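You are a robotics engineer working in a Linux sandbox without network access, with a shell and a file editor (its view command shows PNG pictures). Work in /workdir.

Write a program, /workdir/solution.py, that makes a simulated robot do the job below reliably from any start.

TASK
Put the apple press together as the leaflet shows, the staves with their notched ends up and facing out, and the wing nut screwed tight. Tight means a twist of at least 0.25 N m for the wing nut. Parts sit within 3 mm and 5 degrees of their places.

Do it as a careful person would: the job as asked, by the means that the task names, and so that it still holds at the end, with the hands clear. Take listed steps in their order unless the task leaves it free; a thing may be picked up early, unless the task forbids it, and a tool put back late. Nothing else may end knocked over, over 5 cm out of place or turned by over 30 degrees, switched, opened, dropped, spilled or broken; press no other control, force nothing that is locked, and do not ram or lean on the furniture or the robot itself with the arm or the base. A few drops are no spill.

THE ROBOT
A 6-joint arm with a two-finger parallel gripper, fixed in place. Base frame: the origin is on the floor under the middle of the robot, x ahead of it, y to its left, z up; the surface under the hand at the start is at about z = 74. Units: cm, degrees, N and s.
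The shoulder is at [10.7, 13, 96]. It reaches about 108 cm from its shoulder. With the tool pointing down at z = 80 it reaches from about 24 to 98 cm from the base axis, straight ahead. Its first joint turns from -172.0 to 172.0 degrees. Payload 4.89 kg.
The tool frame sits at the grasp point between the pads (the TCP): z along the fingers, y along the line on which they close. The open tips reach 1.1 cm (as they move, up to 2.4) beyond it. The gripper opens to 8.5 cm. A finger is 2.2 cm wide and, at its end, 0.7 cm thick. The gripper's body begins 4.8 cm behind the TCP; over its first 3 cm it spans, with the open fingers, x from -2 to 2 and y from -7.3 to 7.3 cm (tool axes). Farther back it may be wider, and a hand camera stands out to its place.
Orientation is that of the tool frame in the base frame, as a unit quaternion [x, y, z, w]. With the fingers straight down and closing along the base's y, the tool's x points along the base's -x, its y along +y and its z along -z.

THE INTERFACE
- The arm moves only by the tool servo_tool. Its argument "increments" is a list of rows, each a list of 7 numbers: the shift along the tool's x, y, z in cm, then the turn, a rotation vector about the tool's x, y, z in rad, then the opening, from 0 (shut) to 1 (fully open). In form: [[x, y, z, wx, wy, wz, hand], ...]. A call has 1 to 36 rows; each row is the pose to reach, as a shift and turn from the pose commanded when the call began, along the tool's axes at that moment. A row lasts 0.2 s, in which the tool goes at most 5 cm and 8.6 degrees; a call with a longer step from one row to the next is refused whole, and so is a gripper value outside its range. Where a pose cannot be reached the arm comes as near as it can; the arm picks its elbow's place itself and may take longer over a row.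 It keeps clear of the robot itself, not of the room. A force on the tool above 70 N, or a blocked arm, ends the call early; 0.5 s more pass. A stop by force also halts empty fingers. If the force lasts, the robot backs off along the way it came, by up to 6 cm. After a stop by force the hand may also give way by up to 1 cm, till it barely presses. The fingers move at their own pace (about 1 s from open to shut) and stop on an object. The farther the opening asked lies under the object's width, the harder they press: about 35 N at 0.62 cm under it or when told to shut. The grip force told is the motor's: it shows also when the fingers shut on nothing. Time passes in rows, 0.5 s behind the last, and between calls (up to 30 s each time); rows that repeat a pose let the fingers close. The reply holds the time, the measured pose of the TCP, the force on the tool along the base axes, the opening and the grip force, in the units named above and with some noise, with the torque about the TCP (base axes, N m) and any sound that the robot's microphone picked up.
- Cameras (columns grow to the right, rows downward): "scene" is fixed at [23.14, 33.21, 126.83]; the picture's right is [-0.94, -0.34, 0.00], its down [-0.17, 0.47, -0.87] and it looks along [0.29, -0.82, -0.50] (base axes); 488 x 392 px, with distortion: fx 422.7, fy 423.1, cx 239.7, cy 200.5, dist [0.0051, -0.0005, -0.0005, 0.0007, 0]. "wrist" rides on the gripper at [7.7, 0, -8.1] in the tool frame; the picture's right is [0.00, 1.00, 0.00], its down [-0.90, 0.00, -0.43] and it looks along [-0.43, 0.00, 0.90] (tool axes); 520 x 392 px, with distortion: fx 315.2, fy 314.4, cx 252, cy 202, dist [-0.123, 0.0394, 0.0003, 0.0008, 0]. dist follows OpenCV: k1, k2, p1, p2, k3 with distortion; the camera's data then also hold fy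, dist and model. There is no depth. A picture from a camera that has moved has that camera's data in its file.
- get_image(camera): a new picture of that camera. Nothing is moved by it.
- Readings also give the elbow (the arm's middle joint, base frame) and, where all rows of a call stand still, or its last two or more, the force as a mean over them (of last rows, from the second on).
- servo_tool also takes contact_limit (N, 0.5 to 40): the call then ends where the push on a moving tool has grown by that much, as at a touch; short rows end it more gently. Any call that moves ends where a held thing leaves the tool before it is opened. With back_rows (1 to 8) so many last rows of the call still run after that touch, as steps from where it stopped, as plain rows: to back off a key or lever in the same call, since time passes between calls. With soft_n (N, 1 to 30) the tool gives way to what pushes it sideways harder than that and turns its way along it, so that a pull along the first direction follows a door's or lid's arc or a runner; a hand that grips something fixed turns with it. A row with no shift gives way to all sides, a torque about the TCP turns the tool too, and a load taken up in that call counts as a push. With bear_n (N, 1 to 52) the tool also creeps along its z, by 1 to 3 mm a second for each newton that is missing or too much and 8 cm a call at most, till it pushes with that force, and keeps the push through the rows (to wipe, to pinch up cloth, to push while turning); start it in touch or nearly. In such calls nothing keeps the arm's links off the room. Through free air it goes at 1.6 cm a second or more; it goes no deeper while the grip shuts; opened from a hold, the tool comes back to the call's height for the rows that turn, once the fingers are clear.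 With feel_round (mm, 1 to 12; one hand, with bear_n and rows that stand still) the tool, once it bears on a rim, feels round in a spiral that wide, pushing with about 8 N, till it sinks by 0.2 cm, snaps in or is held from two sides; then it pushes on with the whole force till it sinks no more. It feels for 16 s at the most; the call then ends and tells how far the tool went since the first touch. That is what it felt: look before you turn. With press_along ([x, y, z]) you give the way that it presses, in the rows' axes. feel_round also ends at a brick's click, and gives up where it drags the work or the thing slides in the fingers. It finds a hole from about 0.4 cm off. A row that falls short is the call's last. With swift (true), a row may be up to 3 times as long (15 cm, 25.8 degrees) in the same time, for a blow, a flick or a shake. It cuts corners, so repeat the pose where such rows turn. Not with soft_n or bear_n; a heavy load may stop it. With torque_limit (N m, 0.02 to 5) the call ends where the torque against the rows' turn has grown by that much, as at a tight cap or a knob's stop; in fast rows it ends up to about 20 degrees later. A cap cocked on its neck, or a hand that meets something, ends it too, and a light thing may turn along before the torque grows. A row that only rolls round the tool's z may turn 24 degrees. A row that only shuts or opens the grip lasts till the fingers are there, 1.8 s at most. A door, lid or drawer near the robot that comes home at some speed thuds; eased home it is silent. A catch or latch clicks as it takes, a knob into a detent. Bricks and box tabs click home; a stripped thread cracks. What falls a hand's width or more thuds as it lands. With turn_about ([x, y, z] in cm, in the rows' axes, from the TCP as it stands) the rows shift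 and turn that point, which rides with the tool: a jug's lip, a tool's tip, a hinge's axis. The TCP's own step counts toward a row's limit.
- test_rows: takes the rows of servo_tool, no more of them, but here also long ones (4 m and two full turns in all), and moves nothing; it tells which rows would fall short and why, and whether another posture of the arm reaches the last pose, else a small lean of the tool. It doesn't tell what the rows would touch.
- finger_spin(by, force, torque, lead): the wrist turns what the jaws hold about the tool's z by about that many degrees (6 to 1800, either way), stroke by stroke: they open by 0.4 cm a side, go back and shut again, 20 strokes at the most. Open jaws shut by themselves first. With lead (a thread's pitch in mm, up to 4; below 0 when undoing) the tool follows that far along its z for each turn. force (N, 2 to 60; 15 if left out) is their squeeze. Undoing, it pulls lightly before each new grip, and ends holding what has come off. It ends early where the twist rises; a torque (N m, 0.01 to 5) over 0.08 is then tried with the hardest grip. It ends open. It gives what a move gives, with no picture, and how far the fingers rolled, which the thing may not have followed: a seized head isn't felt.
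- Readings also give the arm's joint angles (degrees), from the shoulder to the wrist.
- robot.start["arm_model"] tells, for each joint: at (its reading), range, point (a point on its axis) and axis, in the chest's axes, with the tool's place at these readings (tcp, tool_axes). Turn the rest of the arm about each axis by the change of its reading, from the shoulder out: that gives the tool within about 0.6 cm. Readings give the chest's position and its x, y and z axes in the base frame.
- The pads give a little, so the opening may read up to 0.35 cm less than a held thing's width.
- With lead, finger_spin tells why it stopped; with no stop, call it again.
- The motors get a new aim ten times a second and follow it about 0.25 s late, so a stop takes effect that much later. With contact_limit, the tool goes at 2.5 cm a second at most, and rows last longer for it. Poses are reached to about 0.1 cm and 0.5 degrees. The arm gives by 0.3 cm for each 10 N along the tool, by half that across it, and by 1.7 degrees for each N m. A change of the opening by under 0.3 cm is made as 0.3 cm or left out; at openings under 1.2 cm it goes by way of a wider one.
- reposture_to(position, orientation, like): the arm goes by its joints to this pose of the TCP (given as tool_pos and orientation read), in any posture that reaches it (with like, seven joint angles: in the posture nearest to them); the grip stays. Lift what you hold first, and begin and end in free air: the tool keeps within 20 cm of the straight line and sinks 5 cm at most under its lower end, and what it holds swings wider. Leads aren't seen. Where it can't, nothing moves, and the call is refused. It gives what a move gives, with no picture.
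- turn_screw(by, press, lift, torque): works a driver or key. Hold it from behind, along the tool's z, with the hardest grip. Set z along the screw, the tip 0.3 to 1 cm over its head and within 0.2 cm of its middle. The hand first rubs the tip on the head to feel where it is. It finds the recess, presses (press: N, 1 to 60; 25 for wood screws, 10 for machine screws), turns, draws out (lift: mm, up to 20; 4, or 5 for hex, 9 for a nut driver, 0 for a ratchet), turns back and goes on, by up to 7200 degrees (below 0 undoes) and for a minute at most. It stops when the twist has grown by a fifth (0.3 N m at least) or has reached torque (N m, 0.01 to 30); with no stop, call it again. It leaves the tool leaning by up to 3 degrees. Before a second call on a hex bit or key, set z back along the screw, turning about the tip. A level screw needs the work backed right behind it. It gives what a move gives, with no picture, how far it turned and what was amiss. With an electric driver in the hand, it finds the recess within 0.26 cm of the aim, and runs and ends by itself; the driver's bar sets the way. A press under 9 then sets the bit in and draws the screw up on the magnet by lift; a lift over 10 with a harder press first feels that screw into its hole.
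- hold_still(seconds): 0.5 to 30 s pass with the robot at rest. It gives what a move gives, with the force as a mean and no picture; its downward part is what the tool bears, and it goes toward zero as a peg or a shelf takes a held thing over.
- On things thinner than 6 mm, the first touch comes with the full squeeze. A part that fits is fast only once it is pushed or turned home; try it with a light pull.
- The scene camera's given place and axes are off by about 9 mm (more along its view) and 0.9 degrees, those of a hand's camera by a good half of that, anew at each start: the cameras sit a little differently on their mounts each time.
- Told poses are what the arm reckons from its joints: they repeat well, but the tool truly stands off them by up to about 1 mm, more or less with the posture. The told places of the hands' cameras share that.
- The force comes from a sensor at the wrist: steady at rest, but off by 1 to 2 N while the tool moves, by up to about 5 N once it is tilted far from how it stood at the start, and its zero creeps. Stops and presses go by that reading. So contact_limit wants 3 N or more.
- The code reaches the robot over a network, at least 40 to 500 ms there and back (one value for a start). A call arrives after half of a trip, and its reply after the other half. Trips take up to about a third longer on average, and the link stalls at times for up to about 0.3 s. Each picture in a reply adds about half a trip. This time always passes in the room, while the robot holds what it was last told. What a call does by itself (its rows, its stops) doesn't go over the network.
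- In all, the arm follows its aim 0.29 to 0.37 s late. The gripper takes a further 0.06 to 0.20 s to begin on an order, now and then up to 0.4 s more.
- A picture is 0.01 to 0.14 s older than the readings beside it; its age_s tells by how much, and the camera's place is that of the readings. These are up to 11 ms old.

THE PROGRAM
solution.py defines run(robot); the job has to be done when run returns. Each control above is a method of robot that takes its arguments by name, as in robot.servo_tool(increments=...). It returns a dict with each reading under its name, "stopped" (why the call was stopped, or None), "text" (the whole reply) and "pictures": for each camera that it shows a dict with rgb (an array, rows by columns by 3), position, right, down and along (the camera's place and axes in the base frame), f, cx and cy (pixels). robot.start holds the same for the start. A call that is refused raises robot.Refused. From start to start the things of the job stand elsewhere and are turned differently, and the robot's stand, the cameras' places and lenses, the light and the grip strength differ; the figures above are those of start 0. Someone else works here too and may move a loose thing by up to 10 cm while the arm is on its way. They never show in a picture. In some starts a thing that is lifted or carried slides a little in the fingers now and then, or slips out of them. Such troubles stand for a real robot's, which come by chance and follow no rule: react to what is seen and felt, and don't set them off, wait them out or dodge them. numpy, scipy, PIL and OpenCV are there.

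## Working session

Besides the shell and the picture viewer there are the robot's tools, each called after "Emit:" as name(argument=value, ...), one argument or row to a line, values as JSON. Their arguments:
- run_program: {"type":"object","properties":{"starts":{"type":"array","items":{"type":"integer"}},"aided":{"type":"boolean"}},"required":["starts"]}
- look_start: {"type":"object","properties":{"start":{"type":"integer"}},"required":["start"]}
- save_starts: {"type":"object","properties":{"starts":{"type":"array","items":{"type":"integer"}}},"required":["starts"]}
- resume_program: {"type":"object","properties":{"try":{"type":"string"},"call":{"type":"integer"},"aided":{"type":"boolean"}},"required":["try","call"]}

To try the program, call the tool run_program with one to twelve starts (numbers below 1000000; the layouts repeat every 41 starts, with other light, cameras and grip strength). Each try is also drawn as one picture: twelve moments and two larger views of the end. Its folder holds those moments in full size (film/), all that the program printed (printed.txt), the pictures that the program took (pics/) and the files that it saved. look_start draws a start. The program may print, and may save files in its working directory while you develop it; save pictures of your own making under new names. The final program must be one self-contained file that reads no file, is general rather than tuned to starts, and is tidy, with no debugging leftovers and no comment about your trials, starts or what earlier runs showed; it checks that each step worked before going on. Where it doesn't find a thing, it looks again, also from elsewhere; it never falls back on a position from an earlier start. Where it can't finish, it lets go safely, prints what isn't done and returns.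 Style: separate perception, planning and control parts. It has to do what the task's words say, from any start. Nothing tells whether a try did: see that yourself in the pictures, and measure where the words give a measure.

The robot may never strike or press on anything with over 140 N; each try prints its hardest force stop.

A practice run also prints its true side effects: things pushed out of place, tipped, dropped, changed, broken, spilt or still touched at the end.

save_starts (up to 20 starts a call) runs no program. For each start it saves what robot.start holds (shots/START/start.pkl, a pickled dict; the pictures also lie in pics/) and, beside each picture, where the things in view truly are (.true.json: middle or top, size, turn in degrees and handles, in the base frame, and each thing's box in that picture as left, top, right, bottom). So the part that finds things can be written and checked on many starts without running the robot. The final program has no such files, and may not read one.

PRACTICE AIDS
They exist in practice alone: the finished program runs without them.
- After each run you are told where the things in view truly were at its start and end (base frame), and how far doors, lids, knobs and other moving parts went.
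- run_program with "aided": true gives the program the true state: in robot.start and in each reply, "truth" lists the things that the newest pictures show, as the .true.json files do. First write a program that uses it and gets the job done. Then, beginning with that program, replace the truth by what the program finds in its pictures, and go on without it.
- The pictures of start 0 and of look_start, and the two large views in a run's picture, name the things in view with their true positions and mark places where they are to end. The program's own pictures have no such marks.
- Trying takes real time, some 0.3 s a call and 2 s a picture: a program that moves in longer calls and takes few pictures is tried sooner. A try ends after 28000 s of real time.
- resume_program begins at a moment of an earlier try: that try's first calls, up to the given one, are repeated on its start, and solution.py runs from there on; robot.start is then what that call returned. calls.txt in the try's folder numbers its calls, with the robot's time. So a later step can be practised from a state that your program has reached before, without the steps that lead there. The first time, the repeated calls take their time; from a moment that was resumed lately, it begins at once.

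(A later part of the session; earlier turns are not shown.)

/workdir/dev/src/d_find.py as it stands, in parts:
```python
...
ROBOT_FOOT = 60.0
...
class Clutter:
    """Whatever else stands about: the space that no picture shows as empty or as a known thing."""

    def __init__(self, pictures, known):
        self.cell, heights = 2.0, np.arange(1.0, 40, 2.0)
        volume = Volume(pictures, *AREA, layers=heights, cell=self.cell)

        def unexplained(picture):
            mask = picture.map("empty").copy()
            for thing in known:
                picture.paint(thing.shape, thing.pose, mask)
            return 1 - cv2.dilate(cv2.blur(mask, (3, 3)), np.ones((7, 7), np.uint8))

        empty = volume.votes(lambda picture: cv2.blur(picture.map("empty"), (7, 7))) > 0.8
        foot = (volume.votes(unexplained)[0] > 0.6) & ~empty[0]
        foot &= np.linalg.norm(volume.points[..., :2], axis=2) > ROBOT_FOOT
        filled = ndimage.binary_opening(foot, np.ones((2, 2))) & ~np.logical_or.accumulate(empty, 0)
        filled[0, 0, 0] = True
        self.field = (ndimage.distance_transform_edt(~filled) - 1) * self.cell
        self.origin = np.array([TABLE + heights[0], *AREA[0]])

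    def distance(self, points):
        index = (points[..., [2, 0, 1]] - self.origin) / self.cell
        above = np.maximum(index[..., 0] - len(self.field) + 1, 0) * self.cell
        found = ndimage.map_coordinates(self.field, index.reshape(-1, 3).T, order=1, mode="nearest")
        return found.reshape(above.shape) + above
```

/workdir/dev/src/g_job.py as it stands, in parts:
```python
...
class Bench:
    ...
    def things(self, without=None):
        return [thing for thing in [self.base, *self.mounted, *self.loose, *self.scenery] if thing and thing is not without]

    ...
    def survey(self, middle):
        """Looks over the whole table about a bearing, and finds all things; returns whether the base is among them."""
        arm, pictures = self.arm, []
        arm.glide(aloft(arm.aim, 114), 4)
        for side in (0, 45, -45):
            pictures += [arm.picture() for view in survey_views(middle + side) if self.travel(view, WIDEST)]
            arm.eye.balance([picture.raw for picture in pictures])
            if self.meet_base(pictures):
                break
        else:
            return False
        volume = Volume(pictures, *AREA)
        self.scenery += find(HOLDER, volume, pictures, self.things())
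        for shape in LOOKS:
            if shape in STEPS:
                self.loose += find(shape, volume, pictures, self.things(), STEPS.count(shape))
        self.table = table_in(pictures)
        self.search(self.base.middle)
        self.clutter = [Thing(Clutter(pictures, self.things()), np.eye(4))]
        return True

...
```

View /workdir/v/a.png

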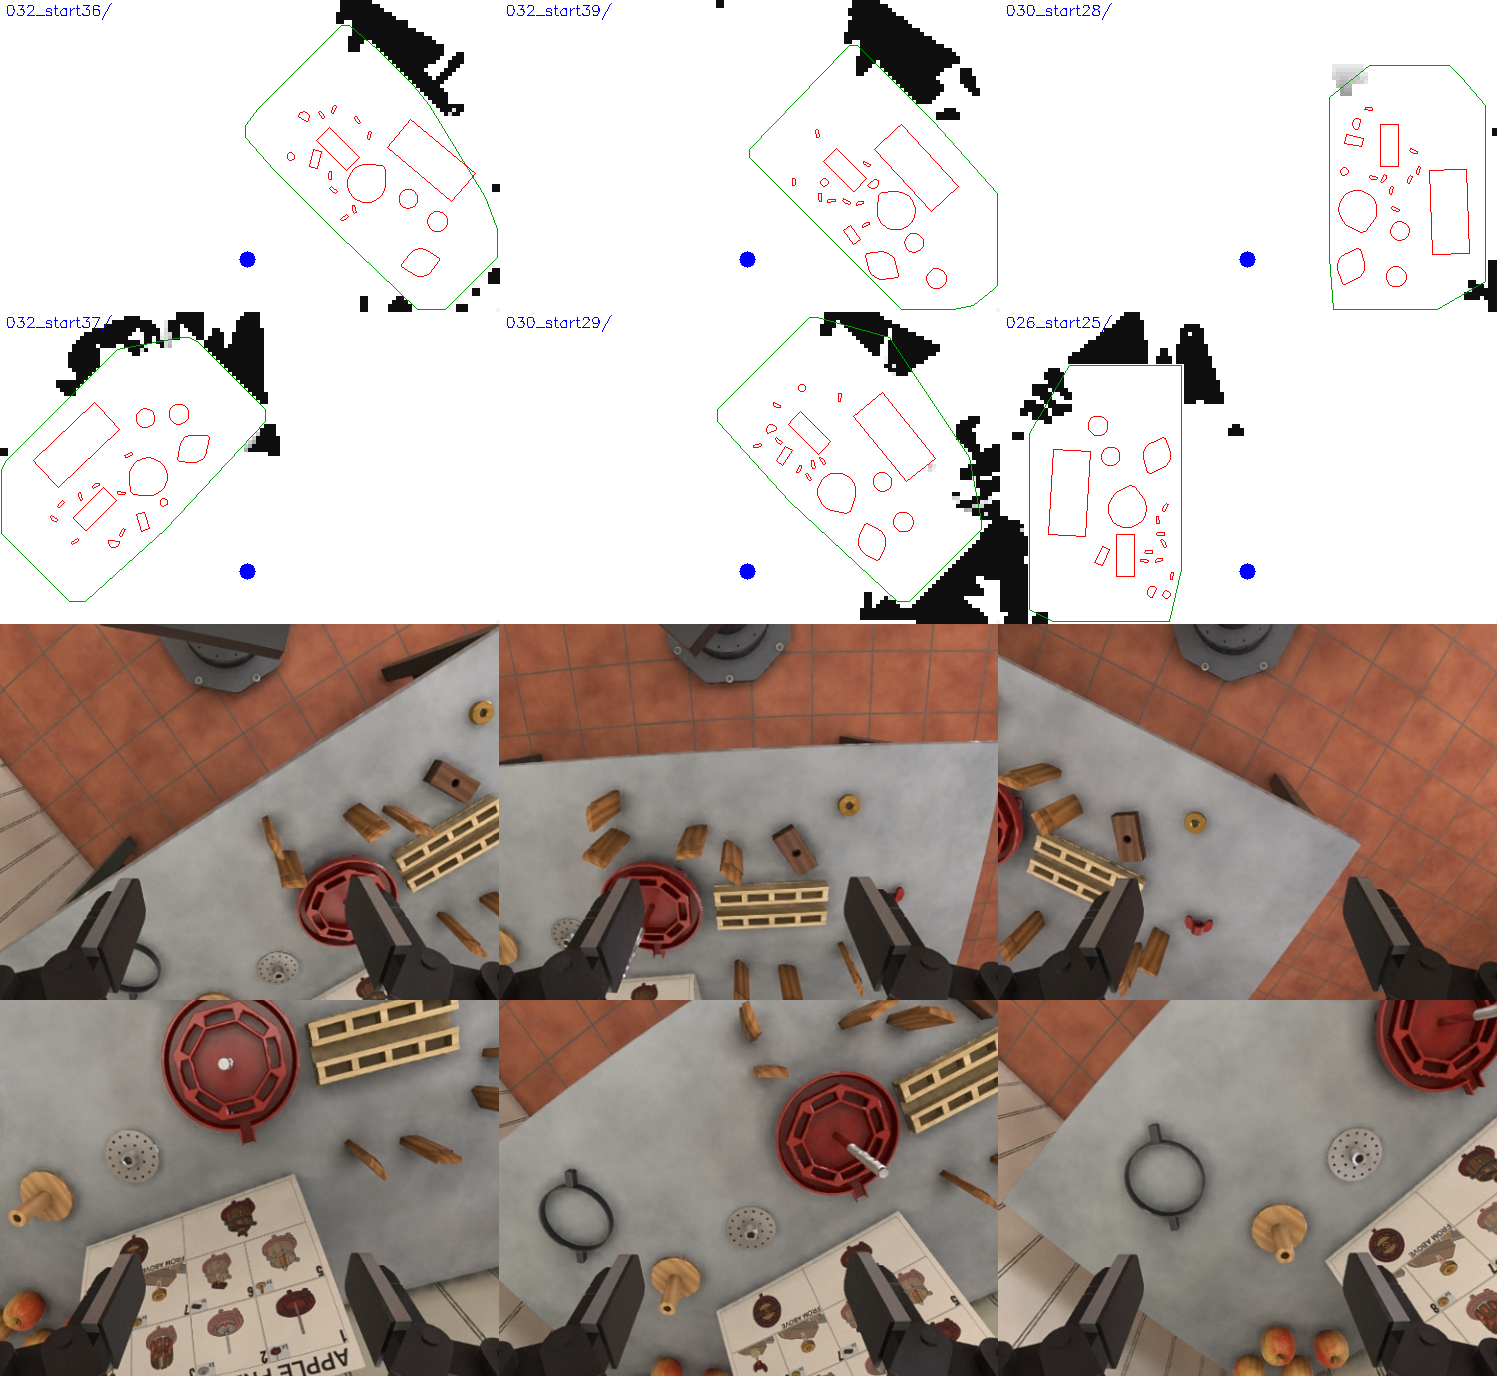

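```bash
cd /workdir/dev; python3 - <<'E'
p='src/d_find.py'; s=open(p).read()
s=s.replace('''    """Whatever else stands about: the space that no picture shows as empty or as a known thing."""

    def __init__(self, pictures, known):''','''    """Whatever else stands on the table or behind it: the space that no picture shows as empty or as a known thing."""

    def __init__(self, pictures, known, table):''')
s=s.replace('''        foot &= np.linalg.norm(volume.points[..., :2], axis=2) > ROBOT_FOOT
''','''        reach = np.linalg.norm(volume.points[..., :2], axis=2, keepdims=True).clip(1)
        nearer = volume.points * (1 - 12 * np.array([1, 1, 0]) / reach)
        foot &= (np.minimum(table.distance(volume.points), table.distance(nearer)) < -1) & (reach[..., 0] > ROBOT_FOOT)
''')
open(p,'w').write(s)
p='src/g_job.py'; s=open(p).read()
s=s.replace('Clutter(pictures, self.things())','Clutter(pictures, self.things(), self.table)')
open(p,'w').write(s)
E
awk '/STATE/{buf=""} {buf=buf"\n"$0} /seat 9/{print buf; exit}' ../runs/032_start35/printed.txt | cut -c1-130 | head -70; awk '/STATE/{buf=""} {buf=buf"\n"$0} /seat 3/{print buf; exit}' ../runs/032_start37/printed.txt | cut -c1-130
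```

```text
STATE 204 t 365.1
stave [59.24 46.67 79.5 ] cost 1.7 True lean 24
  confirm 0.91 [-0.01  0.09 -0.    0.    0.    0.26]
  confirm 0.88 [ 0.    0.   -0.    0.    0.   -0.38]
   shut t 381.4  [0.7, -0.4, 1.5] 0.99 
  held 0.58 0.50 0.45 [0. 0. 0. 0. 0. 0.]
  base 0.70 [-0.04 -0.05  0.06]
    support base 0.97 of 249
  base 0.79 [-0.04 -0.06 -0.61]
    support base 0.93 of 369
   down [-0.01 -0.05  1.8   0.11  0.13  0.18] t 395.9 STOP [0.6, -0.4, 1.4] 0.99 
   down [-0.01 -0.03  1.78 -0.08 -0.04  0.15] t 397.6 STOP [0.3, -0.9, 2.4] 0.99 
   down [ 0.05 -0.01  1.75 -0.18  0.    0.16] t 399.1 STOP [0.6, -0.8, 0.9] 0.99 
   down [ 0.02  0.03  1.72 -0.18  0.    0.16] t 400.8 STOP [0.2, -0.6, 1.4] 0.99 
   seat 0 short 1.72 err [-0.03  0.02]
  held 0.46 0.53 0.55 [-0.04 -0.   -0.48  0.07  0.18 -0.01]
  base 0.73 [-0.03 -0.06 -0.01]
    support base 0.98 of 245
  base 0.75 [-0.06 -0.04 -0.54]
    support base 0.90 of 355
   down [ 0.08  0.06  1.23  0.35 -0.25  0.14] t 409.7 STOP [0.8, 0.0, 1.3] 0.99 
   down [ 0.06  0.05  1.23  0.24 -0.21  0.14] t 411.2 STOP [0.9, -0.1, 1.2] 0.99 
   down [ 0.06  0.05  1.22  0.24 -0.21  0.14] t 412.5  [0.0, 0.4, 9.5] 0.99 
   down [ 0.08  0.27  1.2   0.66 -0.13  0.2 ] t 413.8  [1.8, 2.6, 17.5] 0.99 
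   seat 1 short 1.19 err [-0.27  0.08]
   down [-0.02  0.    1.17 -0.16  0.06  0.16] t 419.3 STOP [1.1, -0.3, 1.6] 0.99 
   down [-0.02  0.02  1.17 -0.16  0.06  0.16] t 420.4  [0.5, -0.1, 7.5] 0.99 
   down [ 0.07  0.07  1.14 -0.05  0.04  0.05] t 421.8 STOP [0.8, -0.4, 1.3] 0.99 
   seat 2 short 1.14 err [-0.25  0.07]
   down [ 0.03 -0.06  1.25  0.53 -0.47  0.24] t 428.9 STOP [3.3, -0.6, 0.8] 0.99 
   down [ 0.02 -0.06  1.24  0.54 -0.39 -0.11] t 430.3 STOP [3.4, -0.5, 1.4] 0.99 
   seat 3 short 1.23 err [0.24 0.02]
   down [-0.04  0.03  1.19 -0.58  0.27 -0.06] t 437.6 STOP [0.2, -0.4, 1.5] 0.99 
   down [-0.03  0.04  1.19 -0.58  0.27 -0.06] t 439.0 STOP [0.0, -0.5, 1.6] 0.99 
   seat 4 short 1.19 err [-0.04  0.15]
   down [ 0.05  0.02  1.22  0.21  0.09 -0.05] t 443.4 STOP [1.4, -0.8, 2.0] 0.99 
   down [ 0.08  0.02  1.2   0.22  0.11 -0.16] t 444.9 STOP [0.9, -0.7, 1.8] 0.99 
   seat 5 short 1.20 err [-0.02 -0.1 ]
  held 0.58 0.55 0.57 [0. 0. 0. 0. 0. 0.]
  base 0.70 [-0.02 -0.04  0.05]
    support base 0.97 of 242
  base 0.69 [-0.07 -0.04 -0.54]
    support base 0.87 of 358
   down [ 0.02 -0.01  1.19 -0.2  -0.12  0.49] t 454.1 STOP [0.7, -0.7, 1.1] 0.99 
   down [ 0.03 -0.01  1.19 -0.2  -0.12  0.49] t 455.4 STOP [0.8, -0.4, 1.9] 0.99 
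   down [ 0.03 -0.02  1.19 -0.31 -0.08  0.5 ] t 456.7  [-0.2, -0.1, 9.8] 0.99 
   down [ 0.09  0.14  1.16  0.35 -0.31  0.39] t 457.8  [1.3, 2.5, 17.2] 0.99 
   seat 6 short 1.16 err [-0.14  0.09]
   down [ 0.06 -0.01  1.14  0.2  -0.27 -0.13] t 462.3 STOP [0.6, -0.1, 1.4] 0.99 
   down [ 0.06  0.01  1.13  0.2  -0.27 -0.13] t 463.4  [0.0, 0.3, 7.9] 0.99 
   down [ 0.05  0.09  1.11  0.32 -0.34  0.01] t 464.6  [0.5, 1.0, 13.6] 0.99 
   seat 7 short 1.11 err [-0.42  0.05]
   down [-0.05 -0.03  1.25  0.67 -0.35  0.01] t 471.7 STOP [3.4, 0.0, 1.0] 0.99 
   down [-0.03 -0.05  1.29  0.75 -0.14  0.05] t 473.2 STOP [3.4, -0.6, 1.7] 0.99 
   seat 8 short 1.28 err [ 0.38 -0.03]
   down [-0.04 -0.01  1.16 -0.24  0.47  0.14] t 480.6 STOP [0.8, 0.5, 1.1] 0.99 
   down [-0.03  0.04  1.12  0.01  0.5   0.14] t 481.8  [1.0, 1.6, 7.4] 0.99 
   down [-0.07  0.11  0.49  0.01  0.5   0.14] t 482.9  [1.4, 1.5, 2.0] 0.99 
   down [-0.06 -0.06 -0.5  -0.02  0.42  0.02] t 485.2 STOP [0.7, 0.0, 2.0] 0.99 
   seat 9 short -0.50 err [-0.18  0.17]

STATE 154 t 288.9
stave [58.18 59.28 79.5 ] cost 1.7 True lean 24
  confirm 0.92 [ 0.02  0.05 -0.    0.   -0.   -0.9 ]
  confirm 0.87 [-0.03  0.    0.    0.   -0.01 -0.49]
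   shut t 307.1  [-1.6, -0.3, 0.8] 1.0 
  held 0.78 0.74 0.68 [0. 0. 0. 0. 0. 0.]
  base 0.74 [ 0.07  0.08 -0.03]
    support base 0.97 of 312
  base 0.68 [0.02 0.02 0.59]
    support base 0.93 of 381
   down [ 0.05 -0.08  1.64 -0.17 -0.03 -0.3 ] t 329.0 STOP [0.8, -0.9, -0.7] 1.0 
   down [ 0.04 -0.14  1.61 -0.51 -0.04 -0.38] t 330.5 STOP [1.4, -2.4, 0.1] 1.0 
   down [ 0.03 -0.14  1.61 -0.67 -0.04 -0.38] t 332.1 STOP [1.0, -3.2, 0.3] 1.0 
   down [ 0.07 -0.14  1.6  -0.67 -0.2  -0.34] t 333.9 STOP [1.2, -3.0, 0.1] 1.0 
   seat 0 short 1.59 err [-0.14 -0.07]
  held 0.81 0.85 0.86 [-0.02 -0.09 -0.11  0.07  0.18 -0.08]
  base 0.69 [ 0.06  0.03 -0.03]
    support base 0.93 of 313
  base 0.66 [0.04 0.03 0.55]
    support base 0.94 of 385
   down [ 0.06 -0.12  1.58 -0.19 -0.02  0.03] t 346.5 STOP [0.1, -1.1, -0.8] 1.0 
   down [ 0.05 -0.19  1.53 -0.52 -0.03 -0.05] t 348.0 STOP [0.9, -2.5, -0.5] 1.0 
   down [ 0.06 -0.18  1.52 -0.62 -0.09  0.04] t 349.6 STOP [0.2, -4.0, 0.8] 1.0 
   down [ 0.04 -0.21  1.5  -0.52 -0.03 -0.05] t 351.2 STOP [0.6, -2.5, -0.1] 1.0 
   seat 1 short 1.50 err [-0.21 -0.04]
   down [ 0.03  0.04  1.73 -0.11  0.06  0.01] t 358.2 STOP [1.3, -0.9, -0.3] 1.0 
   down [ 0.06  0.04  1.73 -0.11 -0.1   0.04] t 359.6 STOP [1.4, -0.9, 0.1] 1.0 
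   seat 2 short 1.73 err [ 0.22 -0.06]
   down [-0.02 -0.02  0.85 -0.11 -0.1   0.04] t 367.3  [0.4, -0.9, -1.2] 1.0 
   down [ 0.01 -0.07 -0.07 -0.27 -0.09  0.04] t 369.5 STOP [1.3, -0.2, -0.2] 1.0 
   seat 3 short -0.07 err [-0.25 -0.01]
```

```bash
cd /workdir; ls; ls dev dev/src; wc -l dev/src/*; cat dev/go.sh; cat dev/build.py; ls runs | tail -20
```

```text
dev
pics
runs
shots
solution.py
start0
v
dev:
build.py
data.py
geo.py
go.sh
lib0.py
off.py
rep.py
rep2.py
sheet.py
show.py
src
src_v1
src_v2
survey_run.py
t10.py
t11.py
t12.py
t13.py
t14.py
t15.py
t16.py
t17.py
t18.py
t19.py
t2.py
t20.py
t21.py
t22.py
t23.py
t24.py
t25.py
t26.py
t27.py
t28.py
t3.py
t4.py
t5.py
t6.py
t7.py
t8.py
t9.py
t_base.py
t_dims.py
tab.py
vis.py
x1.py
x2.py
x3.py
x_common.py
x_end.py

dev/src:
a_geometry.py
b_shapes.py
c_pictures.py
d_find.py
e_plan.py
f_arm.py
g_job.py
   241 dev/src/a_geometry.py
   177 dev/src/b_shapes.py
   272 dev/src/c_pictures.py
   351 dev/src/d_find.py
   495 dev/src/e_plan.py
   113 dev/src/f_arm.py
   507 dev/src/g_job.py
  2156 total
#!/bin/bash
# go.sh RESUME_PATH|- 'RATE dict'
cd /workdir/dev
if [ "$1" = "-" ]; then R=None; else R="'/workdir/runs/$1'"; fi
sed -i "s|^RESUME=.*|RESUME=$R|" x_common.py; sed -i '$ d' x_common.py; echo "RATE=$2" >> x_common.py
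python3 build.py x_common.py; python3 -c "import ast;ast.parse(open('/workdir/solution.py').read())"; tail -2 x_common.py | cut -c1-80
"""usage: build.py [--final] [extra dev files]"""
import glob,sys
final='--final' in sys.argv
files=sorted(glob.glob('/workdir/dev/src/*.py'))+[a for a in sys.argv[1:] if a!='--final']
parts=[open(f).read().rstrip('\n') for f in files]
text='\n\n\n'.join(parts)+'\n'
if final: text=''.join(l for l in text.splitlines(True) if not l.rstrip().endswith('#D'))
open('/workdir/solution.py','w').write(text)
026_start26
027_start25
028_start25
029_start26
030_start26
030_start27
030_start28
030_start29
030_start30
030_start31
030_start32
031_start27
032_start0
032_start33
032_start34
032_start35
032_start36
032_start37
032_start38
032_start39
```

```bash
cd /workdir; cat dev/src/a_geometry.py dev/src/b_shapes.py
```

```text
"""Puts the apple press together as its leaflet shows.

The parts go on in the leaflet's order: strainer, eight staves, hoop, follower,
pressing block, collar, wing nut.  The file has five parts: geometry and the
shapes of things, perception, planning, control, and the job itself.
Lengths are in cm; poses are 4 x 4 matrices in the robot's base frame.
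"""
import functools
import itertools
from collections import namedtuple

import cv2
import numpy as np
from scipy import ndimage
from scipy.spatial import ConvexHull
from scipy.spatial.transform import Rotation

# =============================================================================
# Geometry
# =============================================================================

TABLE = 74.0
UP = np.array([0.0, 0.0, 1.0])


def unit(v):
    v = np.asarray(v, float)
    return v / np.linalg.norm(v, axis=-1, keepdims=True)


def frame(rotation=np.eye(3), origin=(0, 0, 0)):
    pose = np.eye(4)
    pose[:3, :3], pose[:3, 3] = rotation, origin
    return pose


def shift(x=0.0, y=0.0, z=0.0):
    return frame(origin=(x, y, z))


def turn(axis, degrees):
    return frame(Rotation.from_euler(axis, degrees, degrees=True).as_matrix())


def flat(x, y, heading=0.0, z=TABLE):
    """The pose of something that stands upright."""
    return shift(x, y, z) @ turn("z", heading)


def inverse(pose):
    return frame(pose[:3, :3].T, -pose[:3, :3].T @ pose[:3, 3])


def carry(pose, points):
    return np.asarray(points, float) @ pose[:3, :3].T + pose[:3, 3]


def from_twist(twist):
    """A pose from a shift and a rotation vector."""
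    return frame(Rotation.from_rotvec(twist[3:]).as_matrix(), twist[:3])


def to_twist(pose):
    return np.r_[pose[:3, 3], Rotation.from_matrix(pose[:3, :3]).as_rotvec()]


def between(a, b, share):
    return a @ from_twist(to_twist(inverse(a) @ b) * share)


def gap(a, b):
    """Distance and angle in degrees between two poses."""
    twist = to_twist(inverse(a) @ b)
    return np.linalg.norm(twist[:3]), np.degrees(np.linalg.norm(twist[3:]))


def raised(pose, height):
    return shift(z=height) @ pose


def heading_of(pose):
    return np.degrees(np.arctan2(pose[1, 0], pose[0, 0]))


def lean_of(pose):
    return np.degrees(np.arccos(np.clip(pose[2, 2], -1, 1)))


def wrap(degrees, period=360.0):
    return (degrees + period / 2) % period - period / 2


def circle(radius, z=0.0, count=48, centre=(0, 0)):
    a = np.arange(count) * 2 * np.pi / count
    return np.c_[centre[0] + radius * np.cos(a), centre[1] + radius * np.sin(a), np.full(count, z)]


def grid(*axes):
    return np.stack(np.meshgrid(*axes, indexing="ij"), -1)


def spread(starts, ends, spacing):
    """Points along line segments, and the index of the segment of each."""
    counts = np.maximum(1, np.round(np.linalg.norm(ends - starts, axis=1) / spacing)).astype(int)
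    index = np.repeat(np.arange(len(starts)), counts)
    share = (np.arange(len(index)) - np.repeat(np.cumsum(counts) - counts, counts) + 0.5) / counts[index]
    return starts[index] + (ends - starts)[index] * share[:, None], index


class Solid:
    """A convex body, given by its corners."""

    def __init__(self, points):
        points = np.asarray(points, float)
        hull = ConvexHull(points)
        self.corners = points[hull.vertices]
        self.planes = np.unique(hull.equations.round(6), axis=0)
        face, side = np.nonzero(hull.neighbors > np.arange(len(hull.neighbors))[:, None])
        normals = np.stack([hull.equations[face, :3], hull.equations[hull.neighbors[face, side], :3]], 1)
        real = (normals[:, 0] * normals[:, 1]).sum(1) < 0.9999
        self.normals = normals[real]
        self.starts = points[hull.simplices[face, (side + 1) % 3]][real]
        self.ends = points[hull.simplices[face, (side + 2) % 3]][real]

    def distance(self, points):
        """A lower bound of each point's distance; below zero inside."""
        return (points @ self.planes[:, :3].T + self.planes[:, 3]).max(-1)

    def crossed(self, eye, points, grow=0.0, beyond=False):
        """Whether the sight line to each point (or on past it) meets the body."""
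        offset = self.planes[:, :3] @ eye + self.planes[:, 3] - grow
        slope = (points - eye) @ self.planes[:, :3].T
        where = -offset / np.where(np.abs(slope) < 1e-9, 1e-9, slope)
        enter = np.where(slope < 0, where, 0).max(1)
        leave = np.where(slope >= 0, where, np.inf if beyond else 1).min(1, initial=1e9)
        return enter < np.minimum(leave, 1e9 if beyond else 1)

    def skin(self, spacing):
        """Points all over the surface."""
        points = [self.corners, spread(self.starts, self.ends, 0.7 * spacing)[0]]
        low, high = self.corners.min(0), self.corners.max(0)
        inner = grid(*(np.linspace(a, b, int((b - a) / spacing) + 2) for a, b in zip(low, high))).reshape(-1, 3)
        depth = inner @ self.planes[:, :3].T + self.planes[:, 3]
        near = (depth.max(1) < 1e-6) & (depth.max(1) > -0.7 * spacing)
        return np.concatenate(points + [(inner - depth.max(1)[:, None] * self.planes[depth.argmax(1), :3])[near]])

    def outline(self, eye):
        """The edges of the silhouette, with the outward direction at each."""
        facing = np.einsum("ijk,ik->ij", self.normals, eye - self.starts) > 0
        rim = facing[:, 0] != facing[:, 1]
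        return self.starts[rim], self.ends[rim], self.normals[rim].sum(1)


def box(x, y, z):
    return Solid(list(itertools.product(x, y, z)))


class Drum(Solid):
    """An upright cylinder; its bore counts for distances only."""

    def __init__(self, radius, low, high, bore=-np.inf):
        count = 48 if radius > 3 else 24
        super().__init__(np.r_[circle(radius, low, count), circle(radius, high, count)])
        self.sizes = radius, low, high, bore

    def distance(self, points):
        radius, low, high, bore = self.sizes
        r, z = np.hypot(points[..., 0], points[..., 1]), points[..., 2]
        return np.maximum(np.maximum(r - radius, bore - r), np.maximum(low - z, z - high))


OUTLINE, SHADE, CREASE = range(3)


def dark_patch(loop, dark_inside=True, face=1.0):
    """The edges of a level loop (anticlockwise) where a face meets something darker."""
    loop = np.asarray(loop, float)
    ends = np.roll(loop, -1, 0)
    inward = unit(np.cross(UP, ends - loop))
    return loop, ends, inward if dark_inside else -inward, np.tile(UP * face, (len(loop), 1)), np.full(len(loop), SHADE)


def crease(start, end, face):
    """An edge between two faces, either of which may be the darker."""
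    return [start], [end], [np.cross(face, np.subtract(end, start))], [face], [CREASE]


class Shape:
    """A thing's form: convex solids of one colour, and dark patches and creases on their faces.

    Where given, only the solids of outlined show as edges, and those of bulk take up its room.
    """

    def __init__(self, name, colour, solids, patches=(), outlined=None, bulk=None):
        self.name, self.colour, self.solids = name, colour, solids
        self.outlined = solids if outlined is None else outlined
        self.bulk = bulk or solids
        self.patches = [np.concatenate(column) for column in zip(*patches)]
        self.corners = np.concatenate([solid.corners for solid in self.bulk])
        self.middle = (self.corners.min(0) + self.corners.max(0)) / 2
        self.radius = np.linalg.norm(self.corners - self.middle, axis=1).max()

    def distance(self, points):
        return np.min([solid.distance(points) for solid in self.bulk], 0)

    def hides(self, eye, points, grow=0.0):
        hidden = np.zeros(len(points), bool)
        for solid in self.solids:
            hidden |= solid.crossed(eye, points, grow)
        return hidden

    def edges(self, eye, spacing):
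        """Points on the edges seen from eye: place, whole edge, outward way, and kind."""
        found = []
        for solid in self.outlined:
            starts, ends, outward = solid.outline(eye)
            points, index = spread(starts, ends, spacing)
            free = np.ones(len(points), bool)
            for other in self.solids:
                if other is not solid:
                    free &= ~other.crossed(eye, points + 0.06 * unit(outward[index]), beyond=True)
            found.append((points[free], (ends - starts)[index][free], outward[index][free], np.full(free.sum(), OUTLINE)))
        if self.patches:
            starts, ends, dark, face, kind = self.patches
            points, index = spread(starts, ends, spacing)
            free = (unit(eye - points) * face[index]).sum(1) > 0.25
            free &= ~self.hides(eye, points + 0.03 * face[index], -0.01)
            found.append((points[free], (ends - starts)[index][free], dark[index][free], kind[index][free]))
        return [np.concatenate(column) for column in zip(*found)]


class Thing:
    """A shape at a pose; one that lies askew keeps the pictures that fix its pose, and its play in a fit."""

    def __init__(self, shape, pose):
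        self.shape, self.pose, self.askew, self.play = shape, pose, [], None

    @property
    def middle(self):
        return carry(self.pose, self.shape.middle)

# =============================================================================
# Shapes of the things and of the hand
# =============================================================================
# Each part's origin is the middle of its underside.  A stave's notch faces its +x.

RIM_RADIUS, RIM_TOP, PAN_RADIUS, PAN_BOTTOM = 9.48, 4.38, 9.15, 2.27
SPOUT_END, SPOUT_HALF, SPOUT_BOTTOM, SPOUT_TOP = 11.73, 1.08, 2.6, 4.1
RING_TOP, RING_INNER, RING_OUTER = 4.6, 5.0, 7.255
POCKET_INNER, POCKET_OUTER, POCKET_HALF, BULGE = 5.33, 6.8, 1.94, 0.27
FLOOR, SPINDLE_RADIUS, SPINDLE_TOP = 3.0, 0.6, 19.9
STAVE_HALF, STAVE_INNER, STAVE_OUTER, STAVE_NOTCH, STAVE_TIP = 1.88, 5.37, 6.77, 6.42, 6.09
STAVE_SHOULDER, STAVE_BEVEL, STAVE_HEIGHT = 8.6, 10.5, 11.0
STAVE_MIDDLE = (STAVE_INNER + STAVE_OUTER) / 2
STAVE_HEAD = (STAVE_INNER + STAVE_NOTCH) / 2 - STAVE_MIDDLE
SIEVE_RADIUS, SIEVE_TOP, SIEVE_INNER, SIEVE_OUTER, SIEVE_HOLE = 4.6, 0.38, 2.19, 3.78, 0.263
HUB_RADIUS, HUB_TOP, BORE = 1.2, 2.3, 0.665
HOOP_INNER, HOOP_OUTER, HOOP_HEIGHT, LUG_END, LUG_HALF = 6.52, 6.81, 1.72, 9.55, 0.66
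DISC_RADIUS, DISC_TOP, TUBE_RADIUS, TUBE_TOP = 4.93, 1.05, 1.47, 9.1
BLOCK_LONG, BLOCK_WIDE, BLOCK_TOP = 4.37, 2.08, 2.34
COLLAR_RADIUS, COLLAR_TOP = 1.83, 1.18
NUT_RADIUS, NUT_TOP, WING_HALF, NUT_SPAN = 1.18, 2.0, 0.33, 5.56
THREAD_START, PITCH = 19.4, 0.175
WING = [(1.1, 0.36), (2.19, 0.85), (2.78, 2.06), (2.65, 3.12), (2.31, 3.38), (1.73, 3.31), (1.1, 2.05)]
HOLDER_LONG, HOLDER_WIDE, HOLDER_PLATE = 10.6, 4.52, 0.5
RAIL_LONG, RAIL_INNER, RAIL_OUTER, RAIL_TOP = 10.54, 1.2, 4.22, 2.5
LEAFLET_HALF, LEAFLET_RIDGE, LEAFLET_TOP, LEAFLET_DEPTH = 21.07, 15.1, 27.3, 18.4


def arc_section(inner, outer, half, z):
    """A section with a flat inner side and a rounded outer side."""
    y = np.linspace(-half, half, 7)
    x = outer - BULGE * (y / half) ** 2
    return np.c_[np.r_[inner, x, inner], np.r_[-half, y, half], np.full(9, z)]


def octagon(apothem, z):
    return carry(turn("z", 22.5), circle(apothem / np.cos(np.pi / 8), z, 8))


def make_base():
    """The spout points along +x, in line with the first pocket."""
    pan = Solid(np.r_[circle(PAN_RADIUS, PAN_BOTTOM, 72), circle(RIM_RADIUS, RIM_TOP, 72)])
    spout = box((PAN_RADIUS - 0.2, SPOUT_END), (-SPOUT_HALF, SPOUT_HALF), (SPOUT_BOTTOM, SPOUT_TOP))
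    spindle = Drum(SPINDLE_RADIUS, FLOOR, SPINDLE_TOP)
    pocket = arc_section(POCKET_INNER, POCKET_OUTER, POCKET_HALF, RING_TOP)
    patches = [dark_patch(carry(turn("z", 45 * k), pocket)) for k in range(8)]
    patches.append(dark_patch(octagon(RING_OUTER, RING_TOP), dark_inside=False))
    bulk = [Drum(RIM_RADIUS, 0, RING_TOP, RING_INNER), Drum(RIM_RADIUS, 0, FLOOR), spout, spindle]
    shape = Shape("base", "red", [pan, spout, spindle], patches, outlined=[pan, spout], bulk=bulk)
    shape.hides = lambda eye, points, grow=0.0: spindle.crossed(eye, points, grow + 0.15)
    return shape


def make_stave():
    def section(outer, z, half=STAVE_HALF):
        return arc_section(STAVE_INNER, outer, half, z) - [STAVE_MIDDLE, 0, 0]

    body = Solid(np.r_[section(STAVE_OUTER, 0), section(STAVE_OUTER, STAVE_SHOULDER)])
    head = Solid(np.r_[section(STAVE_NOTCH, STAVE_SHOULDER - 1), section(STAVE_NOTCH, STAVE_BEVEL),
                       section(STAVE_TIP, STAVE_HEIGHT)])
    creases = []
    for side, (outer, z) in itertools.product((1, -1), ((STAVE_OUTER, STAVE_SHOULDER), (STAVE_TIP, STAVE_HEIGHT))):
        creases.append(crease(*section(outer, z)[::side][:2], (0, -side, 0)))
    return Shape("stave", "oak", [body, head], creases)


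def sieve_holes():
    return np.r_[circle(SIEVE_INNER, SIEVE_TOP, 8), circle(SIEVE_OUTER, SIEVE_TOP, 16)]


def make_strainer():
    patches = [dark_patch(circle(SIEVE_HOLE, SIEVE_TOP, 6, hole) + 0.0) for hole in sieve_holes()]
    patches.append(dark_patch(circle(BORE, HUB_TOP, 24)))
    solids = [Drum(SIEVE_RADIUS, 0, SIEVE_TOP), Drum(HUB_RADIUS, 0, HUB_TOP)]
    return Shape("strainer", "steel", solids, patches, outlined=[])


def make_hoop():
    count = 40
    outer, inner = circle(HOOP_OUTER, 0, count), circle(HOOP_INNER, 0, count)
    solids = []
    for k in range(count):
        foot = np.array([outer[k - 1], outer[k], inner[k - 1], inner[k]])
        solids.append(Solid(np.r_[foot, foot + HOOP_HEIGHT * UP]))
    lugs = [box((side * (HOOP_INNER + 0.1), side * LUG_END), (-LUG_HALF, LUG_HALF), (0, HOOP_HEIGHT)) for side in (1, -1)]
    return Shape("hoop", "iron", solids + lugs, bulk=[Drum(HOOP_OUTER, 0, HOOP_HEIGHT, HOOP_INNER)] + lugs)


def make_follower():
    solids = [Drum(DISC_RADIUS, 0, DISC_TOP), Drum(TUBE_RADIUS, 0.5, TUBE_TOP)]
    return Shape("follower", "beech", solids, [dark_patch(circle(BORE, TUBE_TOP, 24))])


def make_block():
    solid = box((-BLOCK_LONG, BLOCK_LONG), (-BLOCK_WIDE, BLOCK_WIDE), (0, BLOCK_TOP))
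    return Shape("block", "walnut", [solid])


def make_collar():
    return Shape("collar", "brass", [Drum(COLLAR_RADIUS, 0, COLLAR_TOP)])


def make_nut():
    wings = [Solid([(side * x, y, z) for x, z in WING for y in (-WING_HALF, WING_HALF)]) for side in (1, -1)]
    return Shape("wing nut", "red", [Drum(NUT_RADIUS - 0.02, 0, NUT_TOP)] + wings)


def make_holder():
    plate = box((-HOLDER_LONG, HOLDER_LONG), (-HOLDER_WIDE, HOLDER_WIDE), (0, HOLDER_PLATE))
    rails = [box((-RAIL_LONG, RAIL_LONG), (side * RAIL_INNER, side * RAIL_OUTER), (0, RAIL_TOP)) for side in (1, -1)]
    return Shape("stave holder", "pine", [plate] + rails)


def make_leaflet():
    """The origin is the middle of the lower edge; the sheet leans back toward +x."""
    section = [(0, 0), (LEAFLET_RIDGE, LEAFLET_TOP), (LEAFLET_DEPTH, 0)]
    return Shape("leaflet", "paper", [Solid([(x, y, z) for x, z in section for y in (-LEAFLET_HALF, LEAFLET_HALF)])])


BASE, STAVE, STRAINER, HOOP = make_base(), make_stave(), make_strainer(), make_hoop()
FOLLOWER, BLOCK, COLLAR, NUT = make_follower(), make_block(), make_collar(), make_nut()
LEAFLET = make_leaflet()
HOLDER = make_holder()
FOLLOWER_ON_SIDE = turn("y", 90 + np.degrees(np.arctan2(DISC_RADIUS - TUBE_RADIUS, TUBE_TOP - DISC_TOP)))

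WIDEST = 8.5
PAD_GAP, PAD_HALF, PAD_TIP, PAD_RUBBER, PAD_BACK = 4.228, 1.09, 1.055, 0.14, -2.67
CAMERA_MOUNT = shift(7.675, 0, -8.04) @ turn("y", -25.46) @ turn("z", 90)


def tip_reach(opening):
    """How far the fingertips stand beyond the grasp point."""
    return 5.72 * np.sqrt(1 - ((opening / 2 - 0.57) / 5.72) ** 2) - 3.31


@functools.lru_cache(None)
def make_hand(opening):
    """The gripper in the tool's frame; its bulk takes in the body and the camera."""
    h, tip = opening / 2, tip_reach(opening)
    knuckle = np.radians(46.0 * (1 - opening / WIDEST))
    elbow = (3.06 + 3.17 * np.cos(knuckle - 0.12), -8.3 + 3.17 * np.sin(knuckle - 0.12))

    def link(side, a, b, half_x, thick):
        ring = circle(thick, count=8)[:, :2]
        return Solid([(x, side * y, z) for y, z in np.r_[ring + a, ring + b] for x in (-half_x, half_x)])

    pads = [box((-1.1, 1.1), (side * h, side * (h + 0.72)), (tip - 3.75, tip)) for side in (1, -1)]
    rest = []
    for side in (1, -1):
        rest += [box((-0.8, 0.8), (side * (h + 0.7), side * (h + 1.4)), (tip - 4.5, tip - 0.8)),
                 link(side, (h + 0.75, tip - 4.45), (h + 2.55, tip - 5.1), 1.35, 0.62),
                 link(side, (h + 2.55, tip - 5.1), elbow, 1.2, 0.7),
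                 link(side, (3.06, -8.3), elbow, 1.2, 0.7),
                 link(side, (1.32, -7.7), (h + 0.75, tip - 4.45), 1.95, 0.6)]
    rest.append(box((-2, 2), (-4.3, 4.3), (-9.6, -6.5)))
    behind = [Drum(3.9, -15, -9.5), box((-5.4, -3), (-1.5, 1.5), (-12.8, -8.2)), box((3, 8), (-1.3, 1.3), (-13, -10.3)),
              Solid(carry(shift(8.2, 0, -10.3) @ turn("y", -25.5), box(*[(-1.5, 1.5)] * 3).corners))]
    return Shape("hand", "iron", pads + rest, bulk=pads + rest + behind)



def make_pad_marks():
    """Sharp edges on the two open pads: the tip, the far side, and two of the bright flank."""
    edges = []
    for side in (1, -1):
        inner, flank = side * PAD_GAP, side * (PAD_GAP + PAD_RUBBER)
        near, far = PAD_TIP - 3.5, PAD_TIP - 0.7
        edges += [((-0.6, inner, PAD_TIP), (0.6, inner, PAD_TIP), (0, 0, -1), (0, -side, 0)),
                  ((-PAD_HALF, inner, near), (-PAD_HALF, inner, far), (1, 0, 0), (0, -side, 0)),
                  ((PAD_HALF, flank, near), (PAD_HALF, flank, far), (0, -side, 0), (1, 0, 0)),
                  ((PAD_HALF, flank + side * 0.1, PAD_BACK), (PAD_HALF, flank + side * 0.55, PAD_BACK),
                   (0, 0, -1), (1, 0, 0))]
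    marks = (*np.array(edges, float).swapaxes(0, 1), np.full(len(edges), SHADE))
    return Shape("pads", "iron", [box((-1, 1), (-1, 1), (-30, -29))], [marks], outlined=[])


PAD_MARKS = make_pad_marks()
```

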